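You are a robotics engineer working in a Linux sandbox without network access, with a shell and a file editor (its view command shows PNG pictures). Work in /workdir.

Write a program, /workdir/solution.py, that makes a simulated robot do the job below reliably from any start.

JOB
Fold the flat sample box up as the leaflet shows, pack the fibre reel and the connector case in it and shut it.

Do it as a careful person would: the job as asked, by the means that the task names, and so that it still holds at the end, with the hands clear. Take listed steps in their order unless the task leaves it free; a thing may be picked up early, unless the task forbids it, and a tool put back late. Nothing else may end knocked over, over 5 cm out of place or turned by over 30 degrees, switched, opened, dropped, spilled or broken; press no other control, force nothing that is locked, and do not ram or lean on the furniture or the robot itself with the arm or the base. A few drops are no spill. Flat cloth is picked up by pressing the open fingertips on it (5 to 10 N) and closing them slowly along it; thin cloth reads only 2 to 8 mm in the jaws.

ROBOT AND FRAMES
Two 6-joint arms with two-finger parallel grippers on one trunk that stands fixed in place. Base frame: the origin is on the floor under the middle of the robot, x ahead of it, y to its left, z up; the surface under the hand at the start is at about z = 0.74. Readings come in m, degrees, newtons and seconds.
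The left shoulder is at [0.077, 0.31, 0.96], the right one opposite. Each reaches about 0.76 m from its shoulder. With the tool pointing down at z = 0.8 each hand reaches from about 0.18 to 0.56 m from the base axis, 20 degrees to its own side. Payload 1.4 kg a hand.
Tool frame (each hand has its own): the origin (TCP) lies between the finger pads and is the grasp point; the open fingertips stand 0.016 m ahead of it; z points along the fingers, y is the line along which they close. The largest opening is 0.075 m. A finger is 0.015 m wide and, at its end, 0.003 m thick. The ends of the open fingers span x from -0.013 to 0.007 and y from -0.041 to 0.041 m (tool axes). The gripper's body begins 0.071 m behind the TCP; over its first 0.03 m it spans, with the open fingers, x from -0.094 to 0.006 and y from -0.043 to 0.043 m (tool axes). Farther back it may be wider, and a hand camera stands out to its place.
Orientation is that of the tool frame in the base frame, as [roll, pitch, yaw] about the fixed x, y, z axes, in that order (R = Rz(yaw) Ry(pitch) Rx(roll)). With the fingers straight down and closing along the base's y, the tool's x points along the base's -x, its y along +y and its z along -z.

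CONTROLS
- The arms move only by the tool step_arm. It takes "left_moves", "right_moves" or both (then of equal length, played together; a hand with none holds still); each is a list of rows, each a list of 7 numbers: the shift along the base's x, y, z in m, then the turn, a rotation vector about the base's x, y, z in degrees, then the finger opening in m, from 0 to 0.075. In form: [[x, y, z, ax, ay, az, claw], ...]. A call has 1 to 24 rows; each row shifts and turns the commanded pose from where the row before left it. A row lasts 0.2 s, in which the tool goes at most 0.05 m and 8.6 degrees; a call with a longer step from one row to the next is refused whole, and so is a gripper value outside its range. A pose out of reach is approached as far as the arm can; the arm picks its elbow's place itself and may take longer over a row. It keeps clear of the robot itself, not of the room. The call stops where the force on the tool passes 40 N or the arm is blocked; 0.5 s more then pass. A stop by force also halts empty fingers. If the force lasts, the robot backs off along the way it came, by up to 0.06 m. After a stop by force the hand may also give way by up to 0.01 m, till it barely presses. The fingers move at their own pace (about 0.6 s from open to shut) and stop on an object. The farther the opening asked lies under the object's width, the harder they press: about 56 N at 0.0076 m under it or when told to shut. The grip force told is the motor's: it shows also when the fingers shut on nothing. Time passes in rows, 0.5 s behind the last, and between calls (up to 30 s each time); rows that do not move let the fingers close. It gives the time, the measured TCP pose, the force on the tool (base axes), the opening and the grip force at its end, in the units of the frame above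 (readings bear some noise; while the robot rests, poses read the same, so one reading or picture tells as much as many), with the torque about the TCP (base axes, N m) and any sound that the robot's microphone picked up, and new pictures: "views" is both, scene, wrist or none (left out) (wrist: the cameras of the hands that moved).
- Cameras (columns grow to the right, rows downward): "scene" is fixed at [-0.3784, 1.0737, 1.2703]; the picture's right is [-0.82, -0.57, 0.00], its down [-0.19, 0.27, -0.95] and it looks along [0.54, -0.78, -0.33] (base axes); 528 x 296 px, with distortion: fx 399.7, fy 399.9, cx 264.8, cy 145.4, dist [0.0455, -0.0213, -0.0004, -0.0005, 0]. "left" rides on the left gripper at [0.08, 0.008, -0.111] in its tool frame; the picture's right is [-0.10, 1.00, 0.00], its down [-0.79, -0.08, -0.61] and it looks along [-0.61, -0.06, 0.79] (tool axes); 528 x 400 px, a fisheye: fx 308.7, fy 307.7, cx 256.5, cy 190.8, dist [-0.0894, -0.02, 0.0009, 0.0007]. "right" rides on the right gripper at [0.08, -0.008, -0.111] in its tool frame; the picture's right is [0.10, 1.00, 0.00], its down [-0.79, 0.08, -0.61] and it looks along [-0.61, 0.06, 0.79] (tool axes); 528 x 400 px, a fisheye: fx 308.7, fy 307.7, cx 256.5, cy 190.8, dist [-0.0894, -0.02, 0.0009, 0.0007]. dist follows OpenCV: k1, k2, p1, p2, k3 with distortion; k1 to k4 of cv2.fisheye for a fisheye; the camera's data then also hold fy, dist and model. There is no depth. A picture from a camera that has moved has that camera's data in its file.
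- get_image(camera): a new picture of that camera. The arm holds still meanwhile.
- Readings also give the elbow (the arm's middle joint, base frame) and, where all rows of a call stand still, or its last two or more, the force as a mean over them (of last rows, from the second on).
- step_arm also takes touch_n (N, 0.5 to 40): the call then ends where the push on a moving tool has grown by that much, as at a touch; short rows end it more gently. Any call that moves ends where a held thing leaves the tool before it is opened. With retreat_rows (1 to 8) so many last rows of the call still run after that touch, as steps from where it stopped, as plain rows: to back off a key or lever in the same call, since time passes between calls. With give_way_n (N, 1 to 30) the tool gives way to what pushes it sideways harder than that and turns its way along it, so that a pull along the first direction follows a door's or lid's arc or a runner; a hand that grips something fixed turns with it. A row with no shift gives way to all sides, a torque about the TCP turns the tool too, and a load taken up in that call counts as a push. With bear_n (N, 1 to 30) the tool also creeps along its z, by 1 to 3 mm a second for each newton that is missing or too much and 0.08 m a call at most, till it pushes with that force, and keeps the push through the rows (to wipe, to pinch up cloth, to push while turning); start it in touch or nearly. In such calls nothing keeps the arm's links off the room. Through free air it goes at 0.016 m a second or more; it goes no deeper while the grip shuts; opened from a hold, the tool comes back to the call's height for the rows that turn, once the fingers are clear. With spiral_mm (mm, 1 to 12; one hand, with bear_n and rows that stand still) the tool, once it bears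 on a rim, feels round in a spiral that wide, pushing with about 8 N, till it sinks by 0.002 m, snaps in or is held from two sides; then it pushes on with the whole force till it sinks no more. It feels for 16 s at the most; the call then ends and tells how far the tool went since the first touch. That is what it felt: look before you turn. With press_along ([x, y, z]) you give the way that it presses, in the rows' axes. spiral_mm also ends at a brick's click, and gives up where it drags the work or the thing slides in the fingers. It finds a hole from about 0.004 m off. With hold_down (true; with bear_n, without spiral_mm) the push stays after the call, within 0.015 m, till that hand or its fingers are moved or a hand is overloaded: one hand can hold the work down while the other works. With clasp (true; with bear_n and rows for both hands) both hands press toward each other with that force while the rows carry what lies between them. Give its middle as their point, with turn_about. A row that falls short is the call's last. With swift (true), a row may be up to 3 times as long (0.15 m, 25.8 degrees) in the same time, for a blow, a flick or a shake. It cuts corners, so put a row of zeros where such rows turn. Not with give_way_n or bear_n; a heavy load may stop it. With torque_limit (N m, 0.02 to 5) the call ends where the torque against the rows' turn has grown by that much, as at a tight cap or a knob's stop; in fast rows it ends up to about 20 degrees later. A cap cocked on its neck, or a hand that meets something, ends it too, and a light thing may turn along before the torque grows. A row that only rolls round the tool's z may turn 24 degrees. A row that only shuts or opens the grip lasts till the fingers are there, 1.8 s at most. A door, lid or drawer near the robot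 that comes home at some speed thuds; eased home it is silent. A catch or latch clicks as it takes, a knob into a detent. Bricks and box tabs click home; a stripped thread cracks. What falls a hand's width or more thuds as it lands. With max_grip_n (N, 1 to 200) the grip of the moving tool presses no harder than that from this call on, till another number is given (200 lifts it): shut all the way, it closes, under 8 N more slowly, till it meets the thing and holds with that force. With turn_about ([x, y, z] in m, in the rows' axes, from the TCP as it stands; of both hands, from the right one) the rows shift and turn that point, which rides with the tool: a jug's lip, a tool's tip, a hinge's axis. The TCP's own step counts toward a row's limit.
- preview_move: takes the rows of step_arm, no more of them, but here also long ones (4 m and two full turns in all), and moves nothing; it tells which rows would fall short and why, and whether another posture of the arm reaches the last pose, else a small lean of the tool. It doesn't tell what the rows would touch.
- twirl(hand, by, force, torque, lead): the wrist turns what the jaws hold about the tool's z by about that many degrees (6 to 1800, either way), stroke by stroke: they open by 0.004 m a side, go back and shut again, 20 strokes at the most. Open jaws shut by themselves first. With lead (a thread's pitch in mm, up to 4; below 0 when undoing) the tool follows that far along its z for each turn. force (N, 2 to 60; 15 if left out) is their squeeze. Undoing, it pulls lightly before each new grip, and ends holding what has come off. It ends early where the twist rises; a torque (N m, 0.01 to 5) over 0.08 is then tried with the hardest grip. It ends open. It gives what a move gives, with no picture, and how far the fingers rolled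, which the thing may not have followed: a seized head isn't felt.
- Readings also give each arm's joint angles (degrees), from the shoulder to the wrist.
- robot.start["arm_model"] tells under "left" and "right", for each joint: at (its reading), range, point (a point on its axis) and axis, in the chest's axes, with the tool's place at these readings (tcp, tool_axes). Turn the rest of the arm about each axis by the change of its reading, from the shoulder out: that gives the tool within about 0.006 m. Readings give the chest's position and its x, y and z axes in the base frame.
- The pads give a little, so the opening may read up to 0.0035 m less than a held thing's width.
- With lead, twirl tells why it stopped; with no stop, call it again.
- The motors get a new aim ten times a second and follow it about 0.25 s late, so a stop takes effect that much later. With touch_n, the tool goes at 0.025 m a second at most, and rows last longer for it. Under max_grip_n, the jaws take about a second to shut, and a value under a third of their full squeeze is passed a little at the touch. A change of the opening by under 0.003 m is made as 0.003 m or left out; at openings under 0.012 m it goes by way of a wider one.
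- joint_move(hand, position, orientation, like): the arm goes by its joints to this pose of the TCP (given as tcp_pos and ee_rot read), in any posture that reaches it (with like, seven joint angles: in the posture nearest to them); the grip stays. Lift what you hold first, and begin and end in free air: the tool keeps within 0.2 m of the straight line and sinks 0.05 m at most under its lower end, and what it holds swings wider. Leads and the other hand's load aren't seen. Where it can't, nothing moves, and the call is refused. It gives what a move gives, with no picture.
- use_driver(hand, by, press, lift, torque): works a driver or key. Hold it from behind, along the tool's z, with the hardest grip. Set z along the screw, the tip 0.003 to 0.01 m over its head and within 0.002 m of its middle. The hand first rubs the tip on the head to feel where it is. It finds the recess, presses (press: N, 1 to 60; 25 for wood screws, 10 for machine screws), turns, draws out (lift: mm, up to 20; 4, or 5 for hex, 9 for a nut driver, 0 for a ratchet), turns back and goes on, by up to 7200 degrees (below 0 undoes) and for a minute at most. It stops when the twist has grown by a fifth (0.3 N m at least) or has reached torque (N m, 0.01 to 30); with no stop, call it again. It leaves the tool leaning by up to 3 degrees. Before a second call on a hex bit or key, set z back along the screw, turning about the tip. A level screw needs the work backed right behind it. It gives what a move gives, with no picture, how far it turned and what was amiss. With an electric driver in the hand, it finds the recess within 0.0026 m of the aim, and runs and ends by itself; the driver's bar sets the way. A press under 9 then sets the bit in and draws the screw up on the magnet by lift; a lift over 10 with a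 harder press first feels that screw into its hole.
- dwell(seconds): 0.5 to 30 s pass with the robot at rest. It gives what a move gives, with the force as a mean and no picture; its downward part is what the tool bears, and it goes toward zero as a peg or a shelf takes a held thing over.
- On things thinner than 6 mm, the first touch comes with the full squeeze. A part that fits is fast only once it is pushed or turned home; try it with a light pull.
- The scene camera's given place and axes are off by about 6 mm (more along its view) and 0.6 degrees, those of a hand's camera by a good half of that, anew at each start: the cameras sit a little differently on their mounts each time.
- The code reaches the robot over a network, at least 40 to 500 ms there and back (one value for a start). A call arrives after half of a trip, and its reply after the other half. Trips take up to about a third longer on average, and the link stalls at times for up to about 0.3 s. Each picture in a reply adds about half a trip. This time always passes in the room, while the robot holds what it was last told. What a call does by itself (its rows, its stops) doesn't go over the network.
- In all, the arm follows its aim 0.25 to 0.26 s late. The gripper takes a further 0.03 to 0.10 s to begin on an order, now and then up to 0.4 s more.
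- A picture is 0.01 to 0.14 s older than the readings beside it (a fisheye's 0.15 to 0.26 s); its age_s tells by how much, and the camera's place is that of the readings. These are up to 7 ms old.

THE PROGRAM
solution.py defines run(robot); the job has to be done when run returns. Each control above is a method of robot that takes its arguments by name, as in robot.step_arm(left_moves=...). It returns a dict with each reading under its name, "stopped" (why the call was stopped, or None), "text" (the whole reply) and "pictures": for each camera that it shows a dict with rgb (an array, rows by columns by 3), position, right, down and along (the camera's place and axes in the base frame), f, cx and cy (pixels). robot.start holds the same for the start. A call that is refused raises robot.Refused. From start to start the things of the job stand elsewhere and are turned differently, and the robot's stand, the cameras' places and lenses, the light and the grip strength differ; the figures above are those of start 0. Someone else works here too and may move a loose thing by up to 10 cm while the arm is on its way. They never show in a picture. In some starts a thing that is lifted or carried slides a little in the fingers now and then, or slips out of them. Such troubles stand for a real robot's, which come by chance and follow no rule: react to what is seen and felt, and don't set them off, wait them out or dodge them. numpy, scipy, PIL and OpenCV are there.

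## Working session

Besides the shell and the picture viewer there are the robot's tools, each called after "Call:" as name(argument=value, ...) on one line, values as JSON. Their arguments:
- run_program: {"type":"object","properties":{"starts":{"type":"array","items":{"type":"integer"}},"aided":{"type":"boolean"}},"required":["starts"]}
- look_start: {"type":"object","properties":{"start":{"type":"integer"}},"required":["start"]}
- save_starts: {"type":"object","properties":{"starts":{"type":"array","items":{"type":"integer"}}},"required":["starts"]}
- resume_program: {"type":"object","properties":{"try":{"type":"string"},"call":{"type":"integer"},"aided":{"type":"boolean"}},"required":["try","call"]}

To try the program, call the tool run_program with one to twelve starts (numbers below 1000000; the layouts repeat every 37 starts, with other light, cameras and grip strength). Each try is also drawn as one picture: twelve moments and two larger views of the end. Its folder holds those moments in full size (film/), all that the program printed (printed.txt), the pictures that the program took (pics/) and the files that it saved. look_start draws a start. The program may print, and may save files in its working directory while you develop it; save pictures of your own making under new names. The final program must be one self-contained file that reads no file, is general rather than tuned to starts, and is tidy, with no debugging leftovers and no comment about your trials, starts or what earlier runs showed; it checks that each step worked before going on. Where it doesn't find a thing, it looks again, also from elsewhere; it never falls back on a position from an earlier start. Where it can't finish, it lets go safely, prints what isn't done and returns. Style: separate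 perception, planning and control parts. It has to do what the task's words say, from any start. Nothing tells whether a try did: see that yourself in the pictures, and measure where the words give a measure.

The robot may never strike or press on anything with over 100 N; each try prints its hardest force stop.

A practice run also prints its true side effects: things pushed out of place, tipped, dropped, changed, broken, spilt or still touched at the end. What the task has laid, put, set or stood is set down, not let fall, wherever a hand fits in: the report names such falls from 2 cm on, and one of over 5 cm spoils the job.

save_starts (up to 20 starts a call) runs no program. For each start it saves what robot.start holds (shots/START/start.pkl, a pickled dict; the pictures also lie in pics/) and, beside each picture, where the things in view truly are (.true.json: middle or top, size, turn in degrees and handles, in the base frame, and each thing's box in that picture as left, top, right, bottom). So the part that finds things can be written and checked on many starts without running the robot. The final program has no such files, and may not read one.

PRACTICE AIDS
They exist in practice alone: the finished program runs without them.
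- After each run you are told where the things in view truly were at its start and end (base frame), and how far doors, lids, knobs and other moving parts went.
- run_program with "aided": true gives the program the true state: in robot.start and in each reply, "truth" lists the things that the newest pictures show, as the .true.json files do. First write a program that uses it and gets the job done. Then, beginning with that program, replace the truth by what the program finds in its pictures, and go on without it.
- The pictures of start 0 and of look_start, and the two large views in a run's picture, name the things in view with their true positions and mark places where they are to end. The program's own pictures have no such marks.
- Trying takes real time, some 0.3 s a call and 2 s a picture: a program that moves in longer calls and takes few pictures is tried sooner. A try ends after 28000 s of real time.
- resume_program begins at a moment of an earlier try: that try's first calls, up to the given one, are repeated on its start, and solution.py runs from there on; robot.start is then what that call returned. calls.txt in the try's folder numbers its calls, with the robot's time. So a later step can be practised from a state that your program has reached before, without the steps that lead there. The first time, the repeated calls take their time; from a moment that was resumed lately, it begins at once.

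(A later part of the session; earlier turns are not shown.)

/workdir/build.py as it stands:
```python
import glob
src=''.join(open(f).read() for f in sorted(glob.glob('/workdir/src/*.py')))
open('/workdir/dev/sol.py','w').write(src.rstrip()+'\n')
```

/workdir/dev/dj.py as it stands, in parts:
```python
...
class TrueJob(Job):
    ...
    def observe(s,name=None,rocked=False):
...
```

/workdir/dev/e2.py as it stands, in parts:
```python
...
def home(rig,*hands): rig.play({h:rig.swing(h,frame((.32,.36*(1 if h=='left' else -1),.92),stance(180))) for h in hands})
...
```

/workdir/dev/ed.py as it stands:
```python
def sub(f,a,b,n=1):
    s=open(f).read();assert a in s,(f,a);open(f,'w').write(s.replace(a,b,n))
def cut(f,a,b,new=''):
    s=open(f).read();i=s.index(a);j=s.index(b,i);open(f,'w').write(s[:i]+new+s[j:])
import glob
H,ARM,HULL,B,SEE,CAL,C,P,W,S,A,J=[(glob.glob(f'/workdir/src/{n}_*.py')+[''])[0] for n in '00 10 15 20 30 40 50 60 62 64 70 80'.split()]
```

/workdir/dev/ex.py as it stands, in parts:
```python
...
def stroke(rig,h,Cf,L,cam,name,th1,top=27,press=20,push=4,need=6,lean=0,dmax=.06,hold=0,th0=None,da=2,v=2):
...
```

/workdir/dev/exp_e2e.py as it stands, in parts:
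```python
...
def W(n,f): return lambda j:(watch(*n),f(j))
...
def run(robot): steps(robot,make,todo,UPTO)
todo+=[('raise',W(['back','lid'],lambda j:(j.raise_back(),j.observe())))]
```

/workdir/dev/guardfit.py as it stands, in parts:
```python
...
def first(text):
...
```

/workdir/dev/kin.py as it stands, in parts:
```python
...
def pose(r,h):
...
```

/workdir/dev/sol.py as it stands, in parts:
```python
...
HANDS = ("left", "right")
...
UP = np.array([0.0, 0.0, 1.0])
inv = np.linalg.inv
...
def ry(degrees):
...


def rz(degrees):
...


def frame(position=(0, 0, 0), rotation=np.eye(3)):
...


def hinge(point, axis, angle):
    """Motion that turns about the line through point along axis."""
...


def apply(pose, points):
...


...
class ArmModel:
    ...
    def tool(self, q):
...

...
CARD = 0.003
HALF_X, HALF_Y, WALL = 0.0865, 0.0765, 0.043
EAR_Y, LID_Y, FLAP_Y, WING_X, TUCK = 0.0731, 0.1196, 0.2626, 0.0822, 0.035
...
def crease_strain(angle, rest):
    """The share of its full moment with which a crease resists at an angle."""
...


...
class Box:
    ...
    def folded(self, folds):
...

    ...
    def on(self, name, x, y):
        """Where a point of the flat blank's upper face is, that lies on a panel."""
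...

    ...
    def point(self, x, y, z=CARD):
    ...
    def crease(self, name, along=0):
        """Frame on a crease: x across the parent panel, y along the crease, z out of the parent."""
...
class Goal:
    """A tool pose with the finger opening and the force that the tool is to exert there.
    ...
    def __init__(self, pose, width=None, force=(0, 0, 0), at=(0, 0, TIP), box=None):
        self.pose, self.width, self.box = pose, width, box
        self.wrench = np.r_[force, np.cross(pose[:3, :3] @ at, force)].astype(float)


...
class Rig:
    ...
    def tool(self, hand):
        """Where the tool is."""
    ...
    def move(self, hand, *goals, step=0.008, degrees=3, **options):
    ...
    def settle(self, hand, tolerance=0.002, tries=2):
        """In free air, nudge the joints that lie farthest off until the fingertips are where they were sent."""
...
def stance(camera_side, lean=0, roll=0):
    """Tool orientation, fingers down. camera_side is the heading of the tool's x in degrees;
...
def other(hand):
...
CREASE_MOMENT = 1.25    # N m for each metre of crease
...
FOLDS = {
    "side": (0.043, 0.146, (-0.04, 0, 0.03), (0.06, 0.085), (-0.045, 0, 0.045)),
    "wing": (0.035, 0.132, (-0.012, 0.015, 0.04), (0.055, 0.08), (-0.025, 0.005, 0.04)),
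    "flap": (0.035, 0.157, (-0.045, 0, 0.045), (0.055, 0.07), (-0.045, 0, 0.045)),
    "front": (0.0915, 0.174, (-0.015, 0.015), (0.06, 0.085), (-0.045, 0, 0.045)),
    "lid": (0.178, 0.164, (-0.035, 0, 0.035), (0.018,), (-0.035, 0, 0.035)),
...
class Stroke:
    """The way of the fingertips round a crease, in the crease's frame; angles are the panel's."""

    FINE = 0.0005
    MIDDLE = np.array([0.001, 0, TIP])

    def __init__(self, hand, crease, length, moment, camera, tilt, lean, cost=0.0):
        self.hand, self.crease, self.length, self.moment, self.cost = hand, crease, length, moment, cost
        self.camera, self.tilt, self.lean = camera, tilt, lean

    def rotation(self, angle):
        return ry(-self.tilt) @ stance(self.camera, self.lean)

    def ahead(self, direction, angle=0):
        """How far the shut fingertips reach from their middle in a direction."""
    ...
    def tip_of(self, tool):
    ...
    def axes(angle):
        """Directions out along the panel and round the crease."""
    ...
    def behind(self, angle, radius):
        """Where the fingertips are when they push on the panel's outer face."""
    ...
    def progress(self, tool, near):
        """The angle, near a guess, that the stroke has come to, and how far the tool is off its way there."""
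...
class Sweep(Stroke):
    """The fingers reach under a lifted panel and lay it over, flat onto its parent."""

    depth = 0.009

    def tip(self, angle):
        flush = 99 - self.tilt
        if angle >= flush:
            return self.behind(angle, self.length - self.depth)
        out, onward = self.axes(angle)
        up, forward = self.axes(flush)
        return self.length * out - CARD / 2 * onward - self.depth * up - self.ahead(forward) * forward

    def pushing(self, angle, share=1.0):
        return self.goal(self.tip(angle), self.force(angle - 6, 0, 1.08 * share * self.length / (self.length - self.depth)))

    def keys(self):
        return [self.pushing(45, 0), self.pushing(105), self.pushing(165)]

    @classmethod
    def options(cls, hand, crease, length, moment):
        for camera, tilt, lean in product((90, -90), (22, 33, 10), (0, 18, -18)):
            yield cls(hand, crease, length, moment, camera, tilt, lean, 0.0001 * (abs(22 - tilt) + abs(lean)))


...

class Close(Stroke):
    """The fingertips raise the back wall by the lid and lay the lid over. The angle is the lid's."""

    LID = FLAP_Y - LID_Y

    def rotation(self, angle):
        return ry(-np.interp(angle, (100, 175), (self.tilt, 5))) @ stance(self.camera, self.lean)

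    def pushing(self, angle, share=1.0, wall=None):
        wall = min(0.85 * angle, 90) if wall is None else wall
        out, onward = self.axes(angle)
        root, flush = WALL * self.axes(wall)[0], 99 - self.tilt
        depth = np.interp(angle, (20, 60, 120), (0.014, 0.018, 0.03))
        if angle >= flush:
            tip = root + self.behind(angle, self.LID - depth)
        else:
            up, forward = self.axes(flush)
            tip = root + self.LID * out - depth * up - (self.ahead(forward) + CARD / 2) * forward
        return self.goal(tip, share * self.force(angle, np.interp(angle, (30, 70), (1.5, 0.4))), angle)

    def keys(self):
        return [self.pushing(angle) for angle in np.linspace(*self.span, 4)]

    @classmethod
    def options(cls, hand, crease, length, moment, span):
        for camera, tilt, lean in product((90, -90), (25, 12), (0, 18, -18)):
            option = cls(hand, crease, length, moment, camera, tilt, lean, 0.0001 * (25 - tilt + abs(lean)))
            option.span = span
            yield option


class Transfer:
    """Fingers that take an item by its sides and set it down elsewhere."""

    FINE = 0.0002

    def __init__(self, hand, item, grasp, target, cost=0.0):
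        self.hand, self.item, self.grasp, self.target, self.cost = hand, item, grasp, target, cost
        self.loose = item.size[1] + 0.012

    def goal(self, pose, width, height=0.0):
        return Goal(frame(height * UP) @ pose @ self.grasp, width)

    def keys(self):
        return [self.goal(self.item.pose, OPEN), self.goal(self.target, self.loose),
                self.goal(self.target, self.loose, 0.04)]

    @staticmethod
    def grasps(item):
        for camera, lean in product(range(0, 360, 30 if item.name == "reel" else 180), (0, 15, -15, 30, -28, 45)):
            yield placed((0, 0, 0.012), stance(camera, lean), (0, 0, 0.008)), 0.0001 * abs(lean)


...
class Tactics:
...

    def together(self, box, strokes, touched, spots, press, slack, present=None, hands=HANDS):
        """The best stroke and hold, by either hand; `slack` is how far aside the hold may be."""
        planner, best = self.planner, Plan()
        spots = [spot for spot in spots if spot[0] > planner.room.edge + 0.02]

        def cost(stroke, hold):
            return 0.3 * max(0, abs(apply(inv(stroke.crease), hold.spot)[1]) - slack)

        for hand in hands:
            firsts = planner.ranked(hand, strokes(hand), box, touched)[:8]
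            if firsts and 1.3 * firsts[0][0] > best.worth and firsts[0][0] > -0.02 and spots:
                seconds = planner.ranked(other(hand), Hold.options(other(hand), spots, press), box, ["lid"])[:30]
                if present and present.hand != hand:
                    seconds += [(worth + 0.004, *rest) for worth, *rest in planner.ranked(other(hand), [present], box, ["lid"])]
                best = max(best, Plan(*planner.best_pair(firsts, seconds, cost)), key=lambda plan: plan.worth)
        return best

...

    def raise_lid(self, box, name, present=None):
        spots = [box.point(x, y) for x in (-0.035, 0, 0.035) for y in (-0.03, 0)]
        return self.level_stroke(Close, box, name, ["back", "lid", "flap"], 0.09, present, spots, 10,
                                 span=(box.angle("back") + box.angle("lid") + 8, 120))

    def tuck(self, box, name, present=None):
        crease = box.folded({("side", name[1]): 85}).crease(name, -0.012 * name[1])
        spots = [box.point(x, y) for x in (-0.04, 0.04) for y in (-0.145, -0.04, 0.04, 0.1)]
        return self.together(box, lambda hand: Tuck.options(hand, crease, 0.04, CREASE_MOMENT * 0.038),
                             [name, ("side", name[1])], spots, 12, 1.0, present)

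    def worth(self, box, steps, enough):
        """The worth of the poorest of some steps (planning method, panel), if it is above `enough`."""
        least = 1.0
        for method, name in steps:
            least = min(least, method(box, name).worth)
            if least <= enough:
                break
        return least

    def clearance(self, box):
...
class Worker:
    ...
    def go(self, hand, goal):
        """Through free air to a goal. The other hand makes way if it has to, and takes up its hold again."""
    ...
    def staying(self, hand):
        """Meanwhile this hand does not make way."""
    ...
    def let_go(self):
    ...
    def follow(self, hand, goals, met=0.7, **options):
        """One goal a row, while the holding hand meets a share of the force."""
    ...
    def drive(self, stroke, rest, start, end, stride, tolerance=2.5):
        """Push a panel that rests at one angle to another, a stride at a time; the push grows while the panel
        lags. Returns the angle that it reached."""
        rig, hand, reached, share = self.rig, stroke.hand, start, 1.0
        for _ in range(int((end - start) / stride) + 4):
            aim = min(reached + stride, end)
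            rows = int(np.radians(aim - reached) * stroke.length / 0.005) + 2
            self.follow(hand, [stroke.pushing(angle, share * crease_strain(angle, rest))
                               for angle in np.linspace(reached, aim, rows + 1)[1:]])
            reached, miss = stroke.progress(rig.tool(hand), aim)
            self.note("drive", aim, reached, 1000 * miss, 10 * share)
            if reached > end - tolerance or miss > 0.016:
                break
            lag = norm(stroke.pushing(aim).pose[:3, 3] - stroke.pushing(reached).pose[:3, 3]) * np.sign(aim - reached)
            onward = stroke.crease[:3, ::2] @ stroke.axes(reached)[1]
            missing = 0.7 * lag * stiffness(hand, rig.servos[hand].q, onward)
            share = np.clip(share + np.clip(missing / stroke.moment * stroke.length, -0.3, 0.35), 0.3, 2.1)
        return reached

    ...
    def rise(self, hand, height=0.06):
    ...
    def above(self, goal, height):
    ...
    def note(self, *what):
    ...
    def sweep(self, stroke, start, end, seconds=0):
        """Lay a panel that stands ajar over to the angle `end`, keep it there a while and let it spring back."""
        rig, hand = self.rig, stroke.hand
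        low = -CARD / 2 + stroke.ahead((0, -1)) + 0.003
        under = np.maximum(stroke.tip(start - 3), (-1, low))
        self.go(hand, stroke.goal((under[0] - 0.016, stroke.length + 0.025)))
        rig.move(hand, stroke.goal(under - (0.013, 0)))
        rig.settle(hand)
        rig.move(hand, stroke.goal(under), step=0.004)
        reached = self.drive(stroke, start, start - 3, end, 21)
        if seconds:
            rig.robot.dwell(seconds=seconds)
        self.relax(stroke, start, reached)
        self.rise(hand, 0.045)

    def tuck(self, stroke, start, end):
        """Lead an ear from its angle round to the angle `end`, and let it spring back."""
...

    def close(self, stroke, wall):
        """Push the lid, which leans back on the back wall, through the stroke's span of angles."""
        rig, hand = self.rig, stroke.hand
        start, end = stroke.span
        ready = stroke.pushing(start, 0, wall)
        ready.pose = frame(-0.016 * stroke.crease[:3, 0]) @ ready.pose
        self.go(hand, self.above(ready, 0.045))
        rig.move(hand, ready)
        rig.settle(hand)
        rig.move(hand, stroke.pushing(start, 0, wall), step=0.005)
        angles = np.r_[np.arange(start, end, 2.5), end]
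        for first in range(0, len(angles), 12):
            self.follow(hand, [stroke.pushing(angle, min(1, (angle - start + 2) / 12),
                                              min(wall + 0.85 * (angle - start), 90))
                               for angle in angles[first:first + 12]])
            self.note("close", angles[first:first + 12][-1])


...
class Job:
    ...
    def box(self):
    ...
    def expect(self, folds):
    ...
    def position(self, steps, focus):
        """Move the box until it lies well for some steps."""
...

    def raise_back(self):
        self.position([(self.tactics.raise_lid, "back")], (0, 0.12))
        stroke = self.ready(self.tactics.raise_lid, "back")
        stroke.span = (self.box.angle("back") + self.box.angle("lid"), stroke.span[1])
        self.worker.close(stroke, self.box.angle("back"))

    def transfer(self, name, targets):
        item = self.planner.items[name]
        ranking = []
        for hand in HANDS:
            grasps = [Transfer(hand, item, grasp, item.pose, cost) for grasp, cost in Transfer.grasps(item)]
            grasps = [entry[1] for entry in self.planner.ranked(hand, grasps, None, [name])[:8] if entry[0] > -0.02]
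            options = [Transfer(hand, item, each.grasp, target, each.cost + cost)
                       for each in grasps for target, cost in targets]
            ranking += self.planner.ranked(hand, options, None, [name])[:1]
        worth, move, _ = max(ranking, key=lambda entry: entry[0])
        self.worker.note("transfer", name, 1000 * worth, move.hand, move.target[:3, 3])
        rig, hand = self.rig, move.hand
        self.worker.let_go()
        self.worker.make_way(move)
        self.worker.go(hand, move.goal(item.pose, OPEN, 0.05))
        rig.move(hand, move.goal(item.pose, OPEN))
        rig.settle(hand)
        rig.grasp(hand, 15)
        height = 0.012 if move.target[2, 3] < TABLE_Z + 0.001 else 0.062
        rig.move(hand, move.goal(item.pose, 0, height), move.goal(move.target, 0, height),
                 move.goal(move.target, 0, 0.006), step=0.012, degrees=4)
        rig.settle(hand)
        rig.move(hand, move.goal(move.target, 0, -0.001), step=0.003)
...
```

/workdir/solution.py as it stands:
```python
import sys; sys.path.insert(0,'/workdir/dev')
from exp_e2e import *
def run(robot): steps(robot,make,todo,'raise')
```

Call:
resume_program(try="065_start1", call=397, aided=true)

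```text
start 1: the program ran to its end; ended at 1191 s after 106 calls; force stops 0; side effects: sample box is still touched; picture: runs/066_start1/film.png
truly, at the start (base frame, m): flat sample box middle [0.434, 0.067, 0.741], turned -3.0 degrees; fibre reel middle [0.481, -0.137, 0.753], turned -35.0 degrees; flat sample box inside top [0.435, 0.068, 0.743], turned -3.0 degrees; connector case middle [0.465, -0.249, 0.752], turned 51.0 degrees; flat sample box left side middle [0.326, 0.072, 0.741], turned to 0.0 degrees (shut 90.0, open 0.0); flat sample box left back ear middle [0.332, 0.17, 0.741], turned to 0.0 degrees (shut 90.0, open 0.0); flat sample box back wall middle [0.44, 0.165, 0.741], turned to -0.0 degrees (shut 90.0, open 0.0); flat sample box left front ear middle [0.321, -0.028, 0.741], turned to -0.0 degrees (shut 90.0, open 0.0); flat sample box left lid wing middle [0.347, 0.266, 0.741], turned to 0.0 degrees (shut 90.0, open 0.0); flat sample box front wall middle [0.429, -0.032, 0.741], turned to -0.0 degrees (shut 90.0, open 0.0); flat sample box lid middle [0.445, 0.258, 0.741], turned to 0.0 degrees (shut 90.0, open 0.0); flat sample box wall top middle [0.428, -0.056, 0.741], turned to -0.0 degrees (shut 90.0, open 0.0); flat sample box inner wall middle [0.427, -0.081, 0.741], turned to 0.0 degrees (shut 90.0, open 0.0); flat sample box right side middle [0.542, 0.061, 0.741], turned to 0.0 degrees (shut 90.0, open 0.0); flat sample box right back ear middle [0.547, 0.158, 0.741], turned to 0.0 degrees (shut 90.0, open 0.0); flat sample box lid flap middle [0.449, 0.346, 0.741], turned to 0.0 degrees (shut 90.0, open 0.0)
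truly, at the end (base frame, m): flat sample box middle [0.391, -0.104, 0.741], turned 0.0 degrees; fibre reel middle [0.34, -0.428, 0.753], turned 0.0 degrees; flat sample box inside top [0.391, -0.103, 0.743], turned 0.0 degrees; connector case middle [0.282, -0.385, 0.752], turned 0.0 degrees; flat sample box left front ear middle [0.331, -0.177, 0.762], turned to 89.6 degrees (shut 90.0, open 0.0); flat sample box left side middle [0.305, -0.104, 0.763], turned to 91.5 degrees (shut 90.0, open 0.0); flat sample box inner wall middle [0.39, -0.174, 0.765], turned to 98.8 degrees (shut 90.0, open 0.0); flat sample box front wall middle [0.39, -0.181, 0.763], turned to 89.4 degrees (shut 90.0, open 0.0); flat sample box wall top middle [0.39, -0.178, 0.785], turned to 80.1 degrees (shut 90.0, open 0.0); flat sample box left back ear middle [0.33, -0.028, 0.762], turned to 84.3 degrees (shut 90.0, open 0.0); flat sample box right front ear middle [0.449, -0.178, 0.763], turned to 89.6 degrees (shut 90.0, open 0.0); flat sample box right side middle [0.477, -0.105, 0.763], turned to 90.9 degrees (shut 90.0, open 0.0); flat sample box back wall middle [0.391, -0.006, 0.741], turned to -0.0 degrees (shut 90.0, open 0.0); flat sample box right back ear middle [0.453, -0.028, 0.762], turned to 81.4 degrees (shut 90.0, open 0.0); flat sample box right lid wing middle [0.472, 0.071, 0.793], turned to 97.4 degrees (shut 90.0, open 0.0); flat sample box lid middle [0.392, 0.077, 0.777], turned to 30.1 degrees (shut 90.0, open 0.0)
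truly, parts that move: flat sample box left side turns from 90 (shut) to 0 (open) degrees: 0 at the start, 0 to 91.6 on the way, 91.5 at the end; flat sample box left back ear turns from 90 (shut) to 0 (open) degrees: 0 at the start, 0 to 84.5 on the way, 84.3 at the end; flat sample box back wall turns from 90 (shut) to 0 (open) degrees: -0 at the start, -1.9 to 12.2 on the way, -0 at the end; flat sample box left front ear turns from 90 (shut) to 0 (open) degrees: -0 at the start, -0 to 97.4 on the way, 89.6 at the end; flat sample box left lid wing turns from 90 (shut) to 0 (open) degrees: 0 at the start, 0 to 171.4 on the way, 96.7 at the end; flat sample box front wall turns from 90 (shut) to 0 (open) degrees: -0 at the start, -0 to 90.8 on the way, 89.4 at the end; flat sample box lid turns from 90 (shut) to 0 (open) degrees: 0 at the start, 0 to 71.6 on the way, 30.1 at the end; flat sample box wall top turns from 90 (shut) to 0 (open) degrees: -0 at the start, -0 to 97.3 on the way, 80.1 at the end
resumed 065_start1/ck_foldwR.pkl

position 12 Carry:r->[ 0.44 -0.18],0 | 
[410] obs fr=89 rim=80 in=99 bk=-2 lid=18 flap=1 sL=92 feL=90 beL=84 sR=89 feR=90 beR=81 wR=98 [ 0.45  -0.185] -0.4 tilt 0 
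plan ('wing', -1) 14 Pinch:r(-90,35,0)@[0.36 0.04] None None | =0+18 | =0+17 | 23=50+16 | 23=99+16 | 
[422] obs fr=89 rim=80 in=99 bk=-1 lid=20 flap=1 sL=92 feL=90 beL=84 wL=51 sR=89 feR=90 beR=81 wR=97 [ 0.445 -0.187] -1.7 tilt 0 
CK ajarwL call 422

position 11 None | 
plan ('wing', -1) 9 Sweep:l(90,33,0)@[0.36 0.05] Hold:r@[ 0.41 -0.02]z[-0.1  0.4] None | 69,75,1,10=69+17 | 96,107,2,9=102+17 | 128,133,2,6=130+17 | 154,155,1,3=154+17 | 172,170,1,3=170+17 | 
[439] obs fr=89 rim=80 in=99 bk=-1 lid=17 flap=1 sL=92 feL=90 beL=84 wL=97 sR=89 feR=90 beR=81 wR=97 [ 0.445 -0.187] -1.7 tilt 16 
CK foldwL call 439

position 16 None | 
plan flap 14 Pinch:l(-90,45,0)@[0.39 0.08] None None | =1+18 | =1+17 | 23=40+20 | 23=83+16 | 
[455] obs fr=89 rim=80 in=99 bk=-1 lid=18 flap=41 sL=92 feL=90 beL=84 wL=97 sR=89 feR=90 beR=81 wR=97 [ 0.447 -0.185] -2.2 tilt 0 
CK ajarflap call 455

position 18 None | 
plan flap 16 Sweep:l(-90,33,0)@[0.44 0.08] Hold:r@[0.4  0.01]z[0.1 0.1] None | 59,69,2,10=63+16 | 90,102,7,9=99+16 | 123,138,12,6=49+16 | 159,168,1,3=49+16 | 172,177,2,3=49+16 | 
[469] obs fr=89 rim=80 in=99 bk=-1 lid=16 flap=49 sL=92 feL=90 beL=84 wL=97 sR=89 feR=90 beR=81 wR=97 [ 0.447 -0.185] -2.0 tilt 15 
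plan flap 18 Sweep:l(-90,33,0)@[0.44 0.08] Hold:r@[0.4  0.01]z[0.1 0.1] None | 67,75,2,10=68+16 | 96,110,8,9=107+16 | 131,139,12,6=136+16 | 160,158,13,4=157+16 | 174,168,11,4=166+16 | 174,174,10,5=172+16 | 
[482] obs fr=89 rim=80 in=99 bk=-1 lid=16 flap=103 sL=92 feL=90 beL=84 wL=97 sR=89 feR=90 beR=81 wR=97 [ 0.446 -0.185] -2.2 tilt 15 
CK foldflap call 482

position 12 Carry:r->[ 0.38 -0.1 ],-0 | 
[493] obs fr=89 rim=80 in=99 lid=20 flap=103 sL=92 feL=90 beL=84 wL=97 sR=91 feR=90 beR=81 wR=97 [ 0.391 -0.104] -0.5 tilt 0 
plan back 13 Close:l(-90,25,18)@[ 0.42 -0.02] Hold:r@[ 0.34 -0.13]z[0.1 0.2] None | 47=6+45 | 77=12+72 | 107=-0+30 | 120=-0+30 | 
[503] obs fr=89 rim=80 in=99 lid=30 flap=103 sL=92 feL=90 beL=84 wL=97 sR=91 feR=90 beR=81 wR=97 [ 0.391 -0.104] -0.5 tilt 0 
CK raise call 503
```

```bash
cd /workdir
cat src/60_plan.py; cd dev; cat tp.py; python3 tp.py 066 left 461 466 "box.sagged().rocked().crease('flap')" "['flap','lid']"
```

```text
# ---------------------------------------------------------------------------
# Planning
# ---------------------------------------------------------------------------

HOVER = 0.06        # height from which the hands come down on their work
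AMPLE = 0.015       # leeway beyond which more is of no use


def stance(camera_side, lean=0, roll=0):
    """Tool orientation, fingers down. camera_side is the heading of the tool's x in degrees;
    lean tips the hand toward its camera, roll toward its +y finger."""
    return rz(camera_side) @ rx(180) @ ry(-lean) @ rx(roll)


def tilted(direction, angle, camera_side):
    """Tool orientation with the hand tipped by an angle toward a heading."""
    return turn(rz(direction)[:, 1], np.radians(angle)) @ stance(camera_side)


def placed(point, rotation, at=(0, 0, TIP)):
    """Tool pose that puts its point `at` on a point."""
    return frame(np.asarray(point) - rotation @ at, rotation)


def lowest_corner(rotation):
    """The point of the shut fingertips that meets a level surface."""
    corners = np.array(list(product((-0.005, 0.007), (-0.003, 0.003), [TIP])))
    weights = np.exp(-(corners - corners[0]) @ rotation[2] / 0.0004)
    return weights @ corners / weights.sum()


def other(hand):
    return HANDS[hand == "left"]


def rest_pose(hand):
    return frame((0.31, 0.38 if hand == "left" else -0.38, 0.93), stance(180))


class Room:
    """The table's near edge and left end, and the leaflet, whose frame has x pointing away from its foot."""

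    def __init__(self, edge, end, leaflet):
        self.edge, self.end, self.leaflet = edge, end, leaflet

    def leaflet_gap(self, balls):
        x, y, z = apply(inv(self.leaflet), balls[:, :3]).T
        sides = np.array([0.47 * z - 0.88 * x, abs(y) - 0.215, z - 0.27])
        return (norm(np.maximum(sides, 0), axis=0) + np.minimum(sides.max(0), 0) - balls[:, 3]).min()


class Item:
    """A thing to be packed: a block or a disc at a pose on the table."""

    SIZES = {"reel": np.array([0.054, 0.054, 0.026]), "case": np.array([0.081, 0.047, 0.024])}

    def __init__(self, name, pose):
        self.name, self.pose, self.size = name, pose, self.SIZES[name]

    def gap(self, balls):
        local = carried(inv(self.pose), balls)
        return gap_to_block(local, self.size * (-0.5, -0.5, 0), self.size * (0.5, 0.5, 1))

    def gap_to_outline(self, points):
        """Distance in plan to the convex outline of some points."""
        borders = ConvexHull(points[:, :2]).equations
        reach = 0.027 if self.name == "reel" else abs(borders[:, :2] @ self.pose[:2, :2]) @ self.size[:2] / 2
        return (borders[:, :2] @ self.pose[:2, 3] + borders[:, 2] - reach).max()


class Reach:
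    """What one hand would do at some goals: its leeway and the room that its arm would take."""

    def __init__(self, hand, leeway, balls=None, sent=None, share=1.0, stretch=0.0):
        self.hand, self.leeway, self.balls, self.sent = hand, leeway, balls, sent
        self.share, self.stretch = share, stretch

    def leeway_to(self, reach):
        return min(gap_between(self.balls, reach.balls) - 0.008, gap_between(self.sent, reach.sent) - 0.02)


class Planner:
    """Chooses stances and ways that keep clear of the robot, the room and the box."""

    def __init__(self, rig, room, box):
        self.rig, self.room, self.box = rig, room, box
        self.items = {}

    def leeway(self, balls, sent, box, touched):
        gaps = [min(gap_to_block(sent, *block) for block in BODY_BLOCKS) - 0.02,
                self.room.leaflet_gap(balls) - 0.012,
                (balls[BULK, 2] - balls[BULK, 3]).min() - TABLE_Z - 0.004,
                box.gap(balls[BULK]), 2 * box.gap(balls[FINGERS], touched)]
        gaps += [item.gap(balls) for name, item in self.items.items() if name not in touched]
        return min(gaps)

    def reach(self, hand, goals, box=None, touched=()):
        """Judge goals for one hand; `touched` names what its fingers are meant to meet."""
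        model, leeway, share = self.rig.model(hand), 1.0, 1.0
        joints = []
        for goal in goals:
            joints.append(model.joints(goal.pose))
            leeway = min(leeway, 0.0015 * (joint_room(joints[-1]) - 2))
            if leeway < 0:
                return Reach(hand, leeway - 0.05)
        for goal in goals[:1] + goals[1:][-1:]:
            leeway = min(leeway, 0.003 * (joint_room(model.joints(frame(HOVER * UP) @ goal.pose)) - 1))
        balls, guarded = [], []
        for goal, q in zip(goals, joints):
            strain, given = strain_for(hand, q, goal.wrench)
            balls.append(model.hull(q, goal.width))
            sent = hull(hand, q + strain, goal.width)
            guarded += [sent[GUARDED], balls[-1][GUARDED]]
            leeway = min(leeway, 0.003 * joint_room(q + strain),
                         self.leeway(balls[-1], sent, goal.box or box or self.box, touched))
            share = min(share, given)
        stretch = max(0, 60 - np.degrees(min(q[2] for q in joints)))
        return Reach(hand, leeway, np.concatenate(balls), np.concatenate(guarded), share, stretch)

    def parked(self, hand):
        """The room that a hand takes where it is."""
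        servo = self.rig.servos[hand]
        balls = self.rig.model(hand).hull(servo.q, servo.width)
        sent = hull(hand, servo.q + servo.strain, servo.width)
        return Reach(hand, 1.0, balls, np.r_[balls[GUARDED], sent[GUARDED]])

    @staticmethod
    def worth(reach, cost, beside=None):
        leeway = reach.leeway
        if beside is not None and leeway > -0.02:
            leeway = min(leeway, reach.leeway_to(beside))
        return min(leeway, AMPLE) + 3 * min(leeway, 0) - cost

    def ranked(self, hand, options, box=None, touched=(), beside=None):
        """Options (anything with key goals and a cost) as (worth, option, reach), best first."""
        judged = [(option, self.reach(hand, option.keys(), box, touched)) for option in options]
        ranking = [(self.worth(reach, option.cost + 0.03 * (1 - reach.share) + option.FINE * reach.stretch, beside),
                    option, reach) for option, reach in judged]
        return sorted(ranking, key=lambda entry: -entry[0])

    def best_pair(self, firsts, seconds, cost=lambda a, b: 0):
        """The best two options, one from each ranking, that can be carried out side by side."""
        best = (-np.inf, None, None)
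        for worth_a, a, reach_a in firsts:
            for worth_b, b, reach_b in seconds:
                bound = min(worth_a, worth_b) + 0.3 * max(worth_a, worth_b) - cost(a, b)
                if bound > best[0] and reach_a.balls is not None and reach_b.balls is not None:
                    apart = reach_a.leeway_to(reach_b)
                    worth = bound + min(apart - AMPLE, 0) + 3 * min(apart, 0)
                    if worth > best[0]:
                        best = (worth, a, b)
        return best

    def route(self, hand, end, width):
        """Joint angles by way of which a hand gets to the angles `end`, and the leeway that they lack."""
        model, start = self.rig.model(hand), self.rig.servos[hand].aim
        beside = self.parked(other(hand))

        def raised(q, height):
            pose = model.tool(q)
            inward = np.r_[sided(hand, frame(JOINT_POINTS[0]))[:2, 3] - pose[:2, 3], 0]
            higher = [model.joints(frame(height * UP + share * inward) @ pose) for share in (0, 0.07, 0.15)]
            return next((angles for angles in higher if joint_room(angles) > 1), q)

        def free(q):
            balls = model.hull(q, width)
            here = Reach(hand, 1.0, balls, balls[GUARDED])
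            return min(self.leeway(balls, balls, self.box, ()), self.box.gap(balls), here.leeway_to(beside),
                       (balls[FINGERS, 2] - balls[FINGERS, 3]).min() - TABLE_Z)

        def lack(way):
            joints = spread_out([start, *way, end], np.radians(4))
            tips = np.array([model.tool(q)[:3, 3] for q in joints])
            wanted = np.minimum(ends + 0.25 * cdist(tips, tips[[0, -1]]) - 0.003, 0.02).min(1)
            return max(need - free(q) for need, q in zip(wanted, joints))

        ends = np.array([free(start), free(end)])
        rest = model.joints(rest_pose(hand))
        ways = [[]] + [[raised(start, height), raised(end, height)] for height in (0.05, 0.11, 0.17)]
        for height in (0.04, 0.12):
            first, last = raised(start, height), raised(end, height)
            ways += [[first, np.r_[first[:5], last[5]], last], [first, np.r_[last[:5], first[5]], last],
                     [first, np.r_[rest[:5], first[5]], np.r_[rest[:5], last[5]], last]]
        best = ([], np.inf)
        for way in ways:
            best = min(best, (way + [end], lack(way)), key=lambda entry: entry[1])
            if best[1] <= 0:
                break
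        return best[0], max(best[1], -ends[1])


def spread_out(points, step):
    """Points along a polyline, at most a step apart in every coordinate."""
    legs = [np.linspace(a, b, int(abs(b - a).max() / step) + 2)[1:] for a, b in zip(points, points[1:])]
    return np.concatenate([points[:1], *legs])


"""tp.py RUN hand first last crease-expr : tip (aim, reached) in a crease frame of the true box"""
import sys,glob,pickle
from dj import *
import h as H
run=glob.glob(f'/workdir/runs/{int(sys.argv[1]):03d}_*')[0];hand=sys.argv[2];a,b=map(int,sys.argv[3:5])
L=pickle.load(open(run+'/log.pkl','rb'));job=pickle.load(open(sorted(glob.glob(run+'/ck_*.pkl'))[-1],'rb'))[4];M=job.rig.model(hand)
class S: truth={}
H.SPY=S;cr=None
for i,(n,name,kw,r,sv) in enumerate(L[:-1]):
    S.fresh={t['name']:t for t in r.get('truth',[])};S.truth.update(S.fresh)
    if not a<=n<=b or name!='step_arm' or hand+'_moves' not in kw: continue
    if cr is None: box=Box(job.off@tpose(),tfolds());cr=eval(sys.argv[5])
    f=lambda q:(apply(inv(cr)@M.tool(q),(0.001,0,TIP))*1000).round(0)
    fo=tfolds();print(n,len(kw[hand+'_moves']),f(sv[hand][0]),f(L[i+1][4][hand][1]),'F',(cr[:3,:3].T@r[hand+'_force']).round(0),'w',round(1000*r[hand+'_width'],1),*[f'{fo[k]:.0f}' for k in eval(sys.argv[6])])
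461 4 [-18.   1.  20.] [-14.   4.  24.] F [-2. -2. -6.] w 0.0 63 16
462 4 [-4.  1. 26.] [ 3.  3. 33.] F [-5.  1. -4.] w 0.0 99 16
463 4 [12.  1. 23.] [26.  5. 27.] F [-2. -3.  3.] w 0.0 49 16
464 4 [24.  1. 11.] [25. -1.  8.] F [-3. -8.  2.] w 0.0 49 16
465 2 [26.  1.  6.] [25.  0.  4.] F [-3. -9.  5.] w 0.0 49 16
```

```bash
cd /workdir/dev; python3 tp.py 066 left 470 481 "box.sagged().rocked().crease('flap')" "['flap','lid']"; python3 tp.py 066 left 426 438 "box.sagged().rocked().crease(('wing',-1),0.015)" "[('wing',-1),'lid']"; cat ../src/10_arm.py | sed -n 1,115p; python3 v.py 066 -3 scene
```

```text
470 6 [-41.  -0.  60.] [-45.  -0.  63.] F [ 2.  7. -2.] w 0.0 49 16
471 9 [-38.   0.  15.] [-37.   0.  15.] F [-1.  0.  3.] w 0.0 49 16
472 6 [-25.  -0.  15.] [-25.   2.  15.] F [-3. -8.  3.] w 0.0 49 16
473 4 [-14.  -0.  22.] [-12.   2.  26.] F [-1. -1. -6.] w 0.0 68 16
474 4 [-1.  0. 26.] [ 7.  4. 33.] F [-4. -1. -2.] w 0.0 107 16
475 4 [15.  0. 21.] [27.  4. 27.] F [-3. -7.  5.] w 0.0 136 16
476 4 [24.  0. 11.] [35.  3. 17.] F [-2. -7.  6.] w 0.0 157 16
477 3 [26. -0.  6.] [36.  3. 11.] F [-1. -6.  6.] w 0.0 166 16
478 2 [26. -0.  6.] [35.  3.  8.] F [-1. -7.  6.] w 0.0 172 16
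480 10 [-5. -0. 26.] [-4. -1. 28.] F [ 2.  9. -3.] w 0.0 103 16
481 7 [-5. -0. 71.] [-4.  1. 74.] F [ 1. -1. -3.] w 0.0 103 16
426 13 [-40.  24.  60.] [-45.  11.  58.] F [ 1. -0.  3.] w 0.0 50 17
427 9 [-37.  24.  15.] [-37.  19.  14.] F [-0. -1.  3.] w 0.0 50 17
428 2 [-37.  24.  15.] [-39.  24.  14.] F [ 1. -5. -3.] w 0.0 50 17
429 2 [-37.  24.  15.] [-38.  23.  15.] F [ 1. -5. -4.] w 0.0 50 17
430 6 [-24.  24.  15.] [-22.  22.  16.] F [-3.  3.  3.] w 0.0 50 17
431 4 [-14.  24.  23.] [-11.  22.  23.] F [-3.  2. -5.] w 0.0 69 17
432 4 [-2. 24. 26.] [ 4. 23. 28.] F [-9.  6.  3.] w 0.0 102 17
433 4 [14. 24. 22.] [16. 23. 22.] F [-9.  4.  5.] w 0.0 130 17
434 4 [22. 25. 13.] [23. 22. 13.] F [-6.  4.  6.] w 0.0 154 17
435 4 [25. 25.  6.] [26. 22.  7.] F [-6.  4.  7.] w 0.0 170 17
437 10 [-7. 24. 25.] [-6. 22. 25.] F [ 4. -5. -4.] w 0.0 97 17
438 7 [-7. 24. 70.] [-5. 25. 73.] F [-0. -0. -4.] w 0.0 97 17
# ---------------------------------------------------------------------------
# Model of the arm (given for the left one; the right one is its mirror image)
# ---------------------------------------------------------------------------

JOINT_AXES = np.array([[0, 0, -1], [0, 1, 0], [0, 1, 0], [0, 1, 0], [-1, 0, 0], [0, 1, 0]], float)
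JOINT_POINTS = np.array([[0.06, 0.3, 0.92], [0.08, 0.3, 0.96], [0.08, 0.3, 1.224],
                         [0.02, 0.3, 1.469], [0.02, 0.3, 1.543], [0.02, 0.3, 1.543]])
JOINT_RANGES = np.radians([[-148, 173], [-88, 118], [2, 175], [-88, 88], [2, 178], [-118, 118]])
TOOL_AT_ZERO = frame((0.064, 0.1337, 1.543), rx(90))
MIRROR = np.diag([1.0, -1.0, 1.0, 1.0])
JOINT_STIFFNESS = np.array([80.0, 80, 80, 10, 10, 10])
GEAR_PLAY = np.radians([0.25, 0.1, 0.04, 0.12, 0.2, 0.25])
TIP = 0.016
OPEN = 0.075


def sided(hand, pose):
    return pose if hand == "left" else MIRROR @ pose @ MIRROR


def link_motions(q):
    motions, motion = [], np.eye(4)
    for point, axis, angle in zip(JOINT_POINTS, JOINT_AXES, q):
        motion = motion @ hinge(point, axis, angle)
        motions.append(motion)
    return motions


def forward(hand, q):
    return sided(hand, link_motions(q)[-1] @ TOOL_AT_ZERO)


def jacobian(hand, q):
    """Shift of the TCP and turn of the tool for each joint, as a 6x6 matrix."""
    motions = link_motions(q)
    tcp = (motions[-1] @ TOOL_AT_ZERO)[:3, 3]
    columns = []
    for motion, point, axis in zip(motions, JOINT_POINTS, JOINT_AXES):
        axis = motion[:3, :3] @ axis
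        columns.append(np.r_[np.cross(axis, tcp - apply(motion, point)), axis])
    return (np.array(columns) * ((1,) * 6 if hand == "left" else (1, -1, 1, -1, 1, -1))).T


def inverse(hand, pose):
    """Joint angles for a tool pose, or None if it is too far away."""
    pose = sided(hand, pose)
    x, _, z, tcp = pose[:3].T
    wrist = tcp - 0.044 * x - 0.1663 * z - (0.06, 0.3, 0.96)
    azimuth = np.arctan2(wrist[1], wrist[0])
    out = np.array([np.cos(azimuth), np.sin(azimuth), 0])
    pitch = np.arctan2(z @ out, z[2]) % (2 * np.pi)
    reach, height = wrist @ out - 0.02 - 0.074 * np.sin(pitch), wrist[2] - 0.074 * np.cos(pitch)
    upper, fore = 0.264, np.hypot(0.06, 0.245)
    cosine = (reach ** 2 + height ** 2 - upper ** 2 - fore ** 2) / (2 * upper * fore)
    if abs(cosine) > 1:
        return None
    bend = np.arccos(cosine)
    shoulder = np.arctan2(reach, height) - np.arctan2(fore * np.sin(bend), upper + fore * cosine)
    elbow = bend + np.arctan2(0.06, 0.245)
    swing = np.arccos(np.clip(z[0] * out[1] - z[1] * out[0], -1, 1))
    q = np.array([-azimuth, shoulder, elbow, pitch - shoulder - elbow, swing, 0.0])
    q[5] = -heading(forward("left", q).T[:3, :3] @ pose[:3, :3])
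    return q


def friction_band(q):
    """How far each motor's aim leads its joint in a slow move; the shoulder's grows with its load."""
    lever = np.array([0.264, 0.139, 0.08]) @ np.sin(np.cumsum(q[1:4]) - (0, 0.24, 0))
    return np.radians([0.4, 0.53 + 3.4 * lever, 0.84, 0.74, 0.77, 0.78])


def strain_for(hand, q, wrench):
    """How far the motors' aims must lead for a wrench, and the share of it that they may give:
    a command that lies too far from the arm makes the robot take it as blocked."""
    motion = jacobian(hand, q)
    strain = motion.T @ wrench / JOINT_STIFFNESS
    share = 1 / max(1, norm(motion[:3] @ strain) / 0.104, np.degrees(abs(strain[:3]).max()) / 4.4)
    return share * strain, share


def stiffness(hand, q, direction):
    """Force for each metre that the TCP is held back along a direction."""
    motion = jacobian(hand, q)[:3]
    return direction @ inv(motion / JOINT_STIFFNESS @ motion.T + 0.0003 * np.eye(3)) @ direction


def joint_room(q):
    """Least distance of any joint from its end, in degrees; negative if out of reach."""
    if q is None:
        return -90.0
    stretch = (q[2] - np.radians(22)) / 2.4
    return np.degrees(min((q - JOINT_RANGES[:, 0]).min(), (JOINT_RANGES[:, 1] - q).min(), stretch))


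class ArmModel:
    """Where the tool truly is for given motor angles: a shifted base and joint zeros."""

    SPREAD = np.r_[0.012, 0.008, 0.006, 0.005, 0.008, 0.002, np.radians([0.4, 0.5, 0.5, 2.5, 2, 2.5])]

    def __init__(self, hand, errors=np.zeros(12)):
        self.hand, self.errors = hand, errors
        foot = sided(hand, frame(JOINT_POINTS[0]))
        self.base = foot @ from_vector(errors[:6]) @ inv(foot)

    def tool(self, q):
        return self.base @ forward(self.hand, q + self.errors[6:])

    def joints(self, pose):
        q = inverse(self.hand, inv(self.base) @ pose)
        return None if q is None else q - self.errors[6:]

    def hull(self, q, width):
        return carried(self.base, hull(self.hand, q + self.errors[6:], width))


3 (296, 1584, 3)
```

View /tmp/v.png

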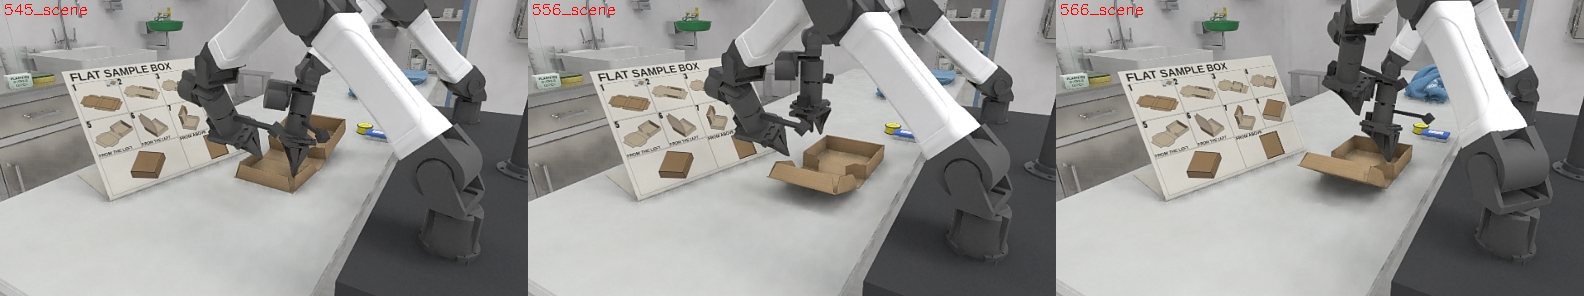

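```bash
cd /workdir/dev; python3 - <<'E'
from ed import *
sub(C,'''        self.wrench = np.r_[force, np.cross(pose[:3, :3] @ at, force)].astype(float)
''','''        self.force, self.at = np.asarray(force, float), at
        self.wrench = np.r_[force, np.cross(pose[:3, :3] @ at, force)].astype(float)

    def plus(self, force):
        return Goal(self.pose, self.width, self.force + force, self.at, self.box)
''')
sub(W,'''    FINE = 0.0005
    MIDDLE''','''    FINE, STEER = 0.0005, 0
    MIDDLE''')
sub(W,'''    depth = 0.009
''','''    STEER, depth = 350, 0.011
''')
cut(A,"        rig, hand, reached, share = self.rig, stroke.hand, start, 1.0","            self.note(\"drive\"",'''        rig, hand, reached, share, drift = self.rig, stroke.hand, start, 1.0, 0.0
        plane = stroke.crease[:3, :3:2]
        for _ in range(int((end - start) / stride) + 4):
            aim = min(reached + stride, end)
            rows = int(np.radians(aim - reached) * stroke.length / 0.005) + 2
            inward = np.clip(stroke.STEER * drift, -2, 3)
            self.follow(hand, [stroke.pushing(angle, share * crease_strain(angle, rest)).plus(-inward * plane @ stroke.axes(angle)[0])
                               for angle in np.linspace(reached, aim, rows + 1)[1:]])
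            reached, miss = stroke.progress(rig.tool(hand), aim)
            drift = (stroke.tip_of(rig.tool(hand)) - stroke.tip_of(stroke.pushing(reached).pose)) @ stroke.axes(reached)[0]
''')
sub(A,'self.note("drive", aim, reached, 1000 * miss, 10 * share)','self.note("drive", aim, reached, 1000 * drift, 10 * share)')
sub(A,"onward = stroke.crease[:3, ::2] @ stroke.axes(reached)[1]","onward = plane @ stroke.axes(reached)[1]")
sub(A,"start - 3, end, 21)","start - 3, end, 17)")
cut(W,"class Close(Stroke):","class Transfer:",'''class Close(Stroke):
    """The fingertips raise the back wall by the lid and lay the lid over. The angle is the lid's, from level.

    They push well down the lid and pull a little along it, so that the back wall's crease yields first."""

    LID = FLAP_Y - LID_Y

    def __init__(self, *arguments, box, end):
        super().__init__(*arguments)
        self.box, self.start, self.end = box, box.angle("back") + box.angle("lid"), end
        self.flush = 104 - self.tilt
        edge = apply(inv(self.crease), box.on("lid", 0, FLAP_Y))
        self.depth = np.clip((edge[2] - 0.009) / np.cos(np.radians(self.tilt)), 0.02, 0.045)

    def wall(self, angle):
        """About the angle of the back wall."""
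        rest = self.box.angle("back")
        return max(np.interp(angle, (20, 72, 95, 145), (0, 8, 45, 90)),
                   np.interp(angle, (self.start, self.start + 15, 145), (rest, 1.25 * rest, min(4 * rest, 90))))

    def rotation(self, angle):
        return ry(-np.interp(angle, (100, 175), (self.tilt, 5))) @ stance(self.camera, self.lean)

    def pushing(self, angle, share=1.0):
        wall, (out, onward) = self.wall(angle), self.axes(angle)
        if angle >= self.flush:
            tip = self.behind(angle, self.LID - self.depth)
        else:
            up, forward = self.axes(self.flush)
            tip = self.LID * out - self.depth * up - (self.ahead(forward) + CARD / 2) * forward
        pull = np.interp(angle, (30, self.flush - 8, self.flush + 8, 150, 170), (-0.6, 0, 0.4, 0.4, 0.1))
        push = share * self.moment / np.interp(angle, (self.flush - 8, self.flush + 8), (self.LID, self.LID - self.depth))
        goal = self.goal(WALL * self.axes(wall)[0] + tip, push * (onward + pull * out), angle)
        goal.box = self.box.folded({"back": wall, "lid": angle - wall})
        return goal

    def ready(self):
        goal = self.pushing(self.start, 0)
        return Goal(frame(-0.018 * self.crease[:3, 0]) @ goal.pose, 0.0)

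    def keys(self):
        return [self.ready()] + [self.pushing(angle) for angle in np.linspace(self.start, self.end, 4)[1:]]

    @classmethod
    def options(cls, hand, crease, length, moment, **details):
        for camera, tilt, lean in product((90, -90), (33, 20), (0, 18, -18)):
            yield cls(hand, crease, length, moment, camera, tilt, lean, 0.0001 * (33 - tilt + abs(lean)), **details)


''')
cut(S,"    def raise_lid(self","    def tuck(self",'''    def raise_lid(self, box, name, present=None):
        spots = [box.point(x, y) for x in (-0.035, 0, 0.035) for y in (-0.035, -0.01)]
        return self.lid_stroke(box, spots, 10, 128, present)

    def shut_lid(self, box, name, present=None):
        spots = [box.point(x, -0.0745, 0.046) for x in (-0.04, 0, 0.04)]
        return self.lid_stroke(box, spots, 9, 180, present)

    def lid_stroke(self, box, spots, press, end, present):
        _, width, alongs, _, _ = FOLDS["back"]

        def strokes(hand):
            return [option for along in alongs for option in Close.options(
                hand, box.crease("back", along), Close.LID, CREASE_MOMENT * width, box=box, end=end)]

        raised = box.folded({"back": 80, "lid": 50})
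        return self.together(raised, strokes, ["back", "lid", "flap", "front", "rim", "inner"], spots, press, 0.09, present,
                             held=["front", "rim", "inner", ("front ear", 1), ("front ear", -1)] * (end > 150))

''')
sub(S,"present=None, hands=HANDS):\n        \"\"\"The best stroke","present=None, hands=HANDS, held=(\"lid\",)):\n        \"\"\"The best stroke")
sub(S,'Hold.options(other(hand), spots, press), box, ["lid"])[:30]','Hold.options(other(hand), spots, press), box, held)[:30]')
sub(S,'[present], box, ["lid"])]','[present], box, held)]')
cut(A,"    def close(self",None,'') if False else None
s=open(A).read();i=s.index("    def close(self")
s=s[:i]+'''    def swing_lid(self, stroke, start, end):
        """Lead the lid from one angle to another, onward or back."""
        share = 1.0 if end > start else 0.6
        for angles in np.array_split(np.linspace(start, end, int(abs(end - start) / 2.5) + 2)[1:], int(abs(end - start) / 16) + 1):
            self.follow(stroke.hand, [stroke.pushing(angle, share * np.clip((angle - stroke.start) / 45, 0, 1)) for angle in angles])
            self.note("close", angles[-1], 1000 * (stroke.tip_of(self.rig.tool(stroke.hand)) - stroke.tip_of(self.rig.aim(stroke.hand))))

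    def meet_lid(self, stroke):
        self.go(stroke.hand, self.above(stroke.ready(), 0.045))
        self.rig.move(stroke.hand, stroke.ready())
        self.rig.settle(stroke.hand, 0.003)
        self.rig.move(stroke.hand, stroke.pushing(stroke.start, 0), step=0.005)

    def raise_lid(self, stroke):
        """Bend the back wall up and let it spring back."""
        self.meet_lid(stroke)
        self.swing_lid(stroke, stroke.start, stroke.end)
        stroke.box, stroke.start = stroke.box.folded({"back": 36, "lid": 30}), 66
        self.swing_lid(stroke, stroke.end, stroke.start)
        self.rig.move(stroke.hand, stroke.ready(), self.above(stroke.ready(), 0.05))

    def shut_lid(self, stroke):
        """Lay the lid over and press it home. The holding hand leaves once the push points downward."""
        self.meet_lid(stroke)
        self.swing_lid(stroke, stroke.start, 145)
        with self.staying(stroke.hand):
            self.let_go()
        self.swing_lid(stroke, 145, stroke.end)
        for press in (3, 6, 10, 14):
            self.rig.move(stroke.hand, stroke.pushing(stroke.end).plus(-press * UP))
            self.note("close", press, 1000 * stroke.tip_of(self.rig.tool(stroke.hand)))
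        self.rig.move(stroke.hand, stroke.pushing(stroke.end, 0))
        self.rise(stroke.hand, 0.02)
        self.note("close")
        self.rise(stroke.hand, 0.06)
'''
open(A,'w').write(s)
cut(J,"    def raise_back(self):","    def transfer(self",'''    def raise_back(self):
        self.position([(self.tactics.raise_lid, "back")], (0, 0.12))
        self.worker.raise_lid(self.ready(self.tactics.raise_lid, "back"))
        self.expect({"back": 36, "lid": 30})
        self.observe("back")

    def shut(self):
        self.position([(self.tactics.shut_lid, "back")], (0, 0.03))
        self.worker.shut_lid(self.ready(self.tactics.shut_lid, "back"))
        self.expect({"back": 90, "lid": 90})
        self.observe("back")

''')
E
cd ..; python3 build.py; python3 - <<'E'
s=open('/workdir/dev/exp_e2e.py').read()
s=s[:s.index("todo+=[('raise'")]+'''todo+=[('raise',W(['back','lid'],lambda j:j.raise_back()))]
def pack(j):
    B=j.box.pose;T=lambda x,y,a:B@frame((x,y,.003),rz(a))
    j.transfer('case',[(T(x,0,a),0) for x in(-.03,.03) for a in(90,270,0,180)])
    x=-.042*np.sign(apply(inv(B),j.planner.items['case'].pose[:3,3])[0])
    j.transfer('reel',[(T(x,0,a),0) for a in range(0,360,30)]);j.observe()
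todo+=[('pack',pack),('shut',W(['back','lid',('wing',1),('wing',-1),'flap','rim'],lambda j:j.shut()))]
'''
open('/workdir/dev/exp_e2e.py','w').write(s)
E
sed -i "s/'raise')/'shut')/" solution.py; cat solution.py
```

```text
import sys; sys.path.insert(0,'/workdir/dev')
from exp_e2e import *
def run(robot): steps(robot,make,todo,'shut')
```

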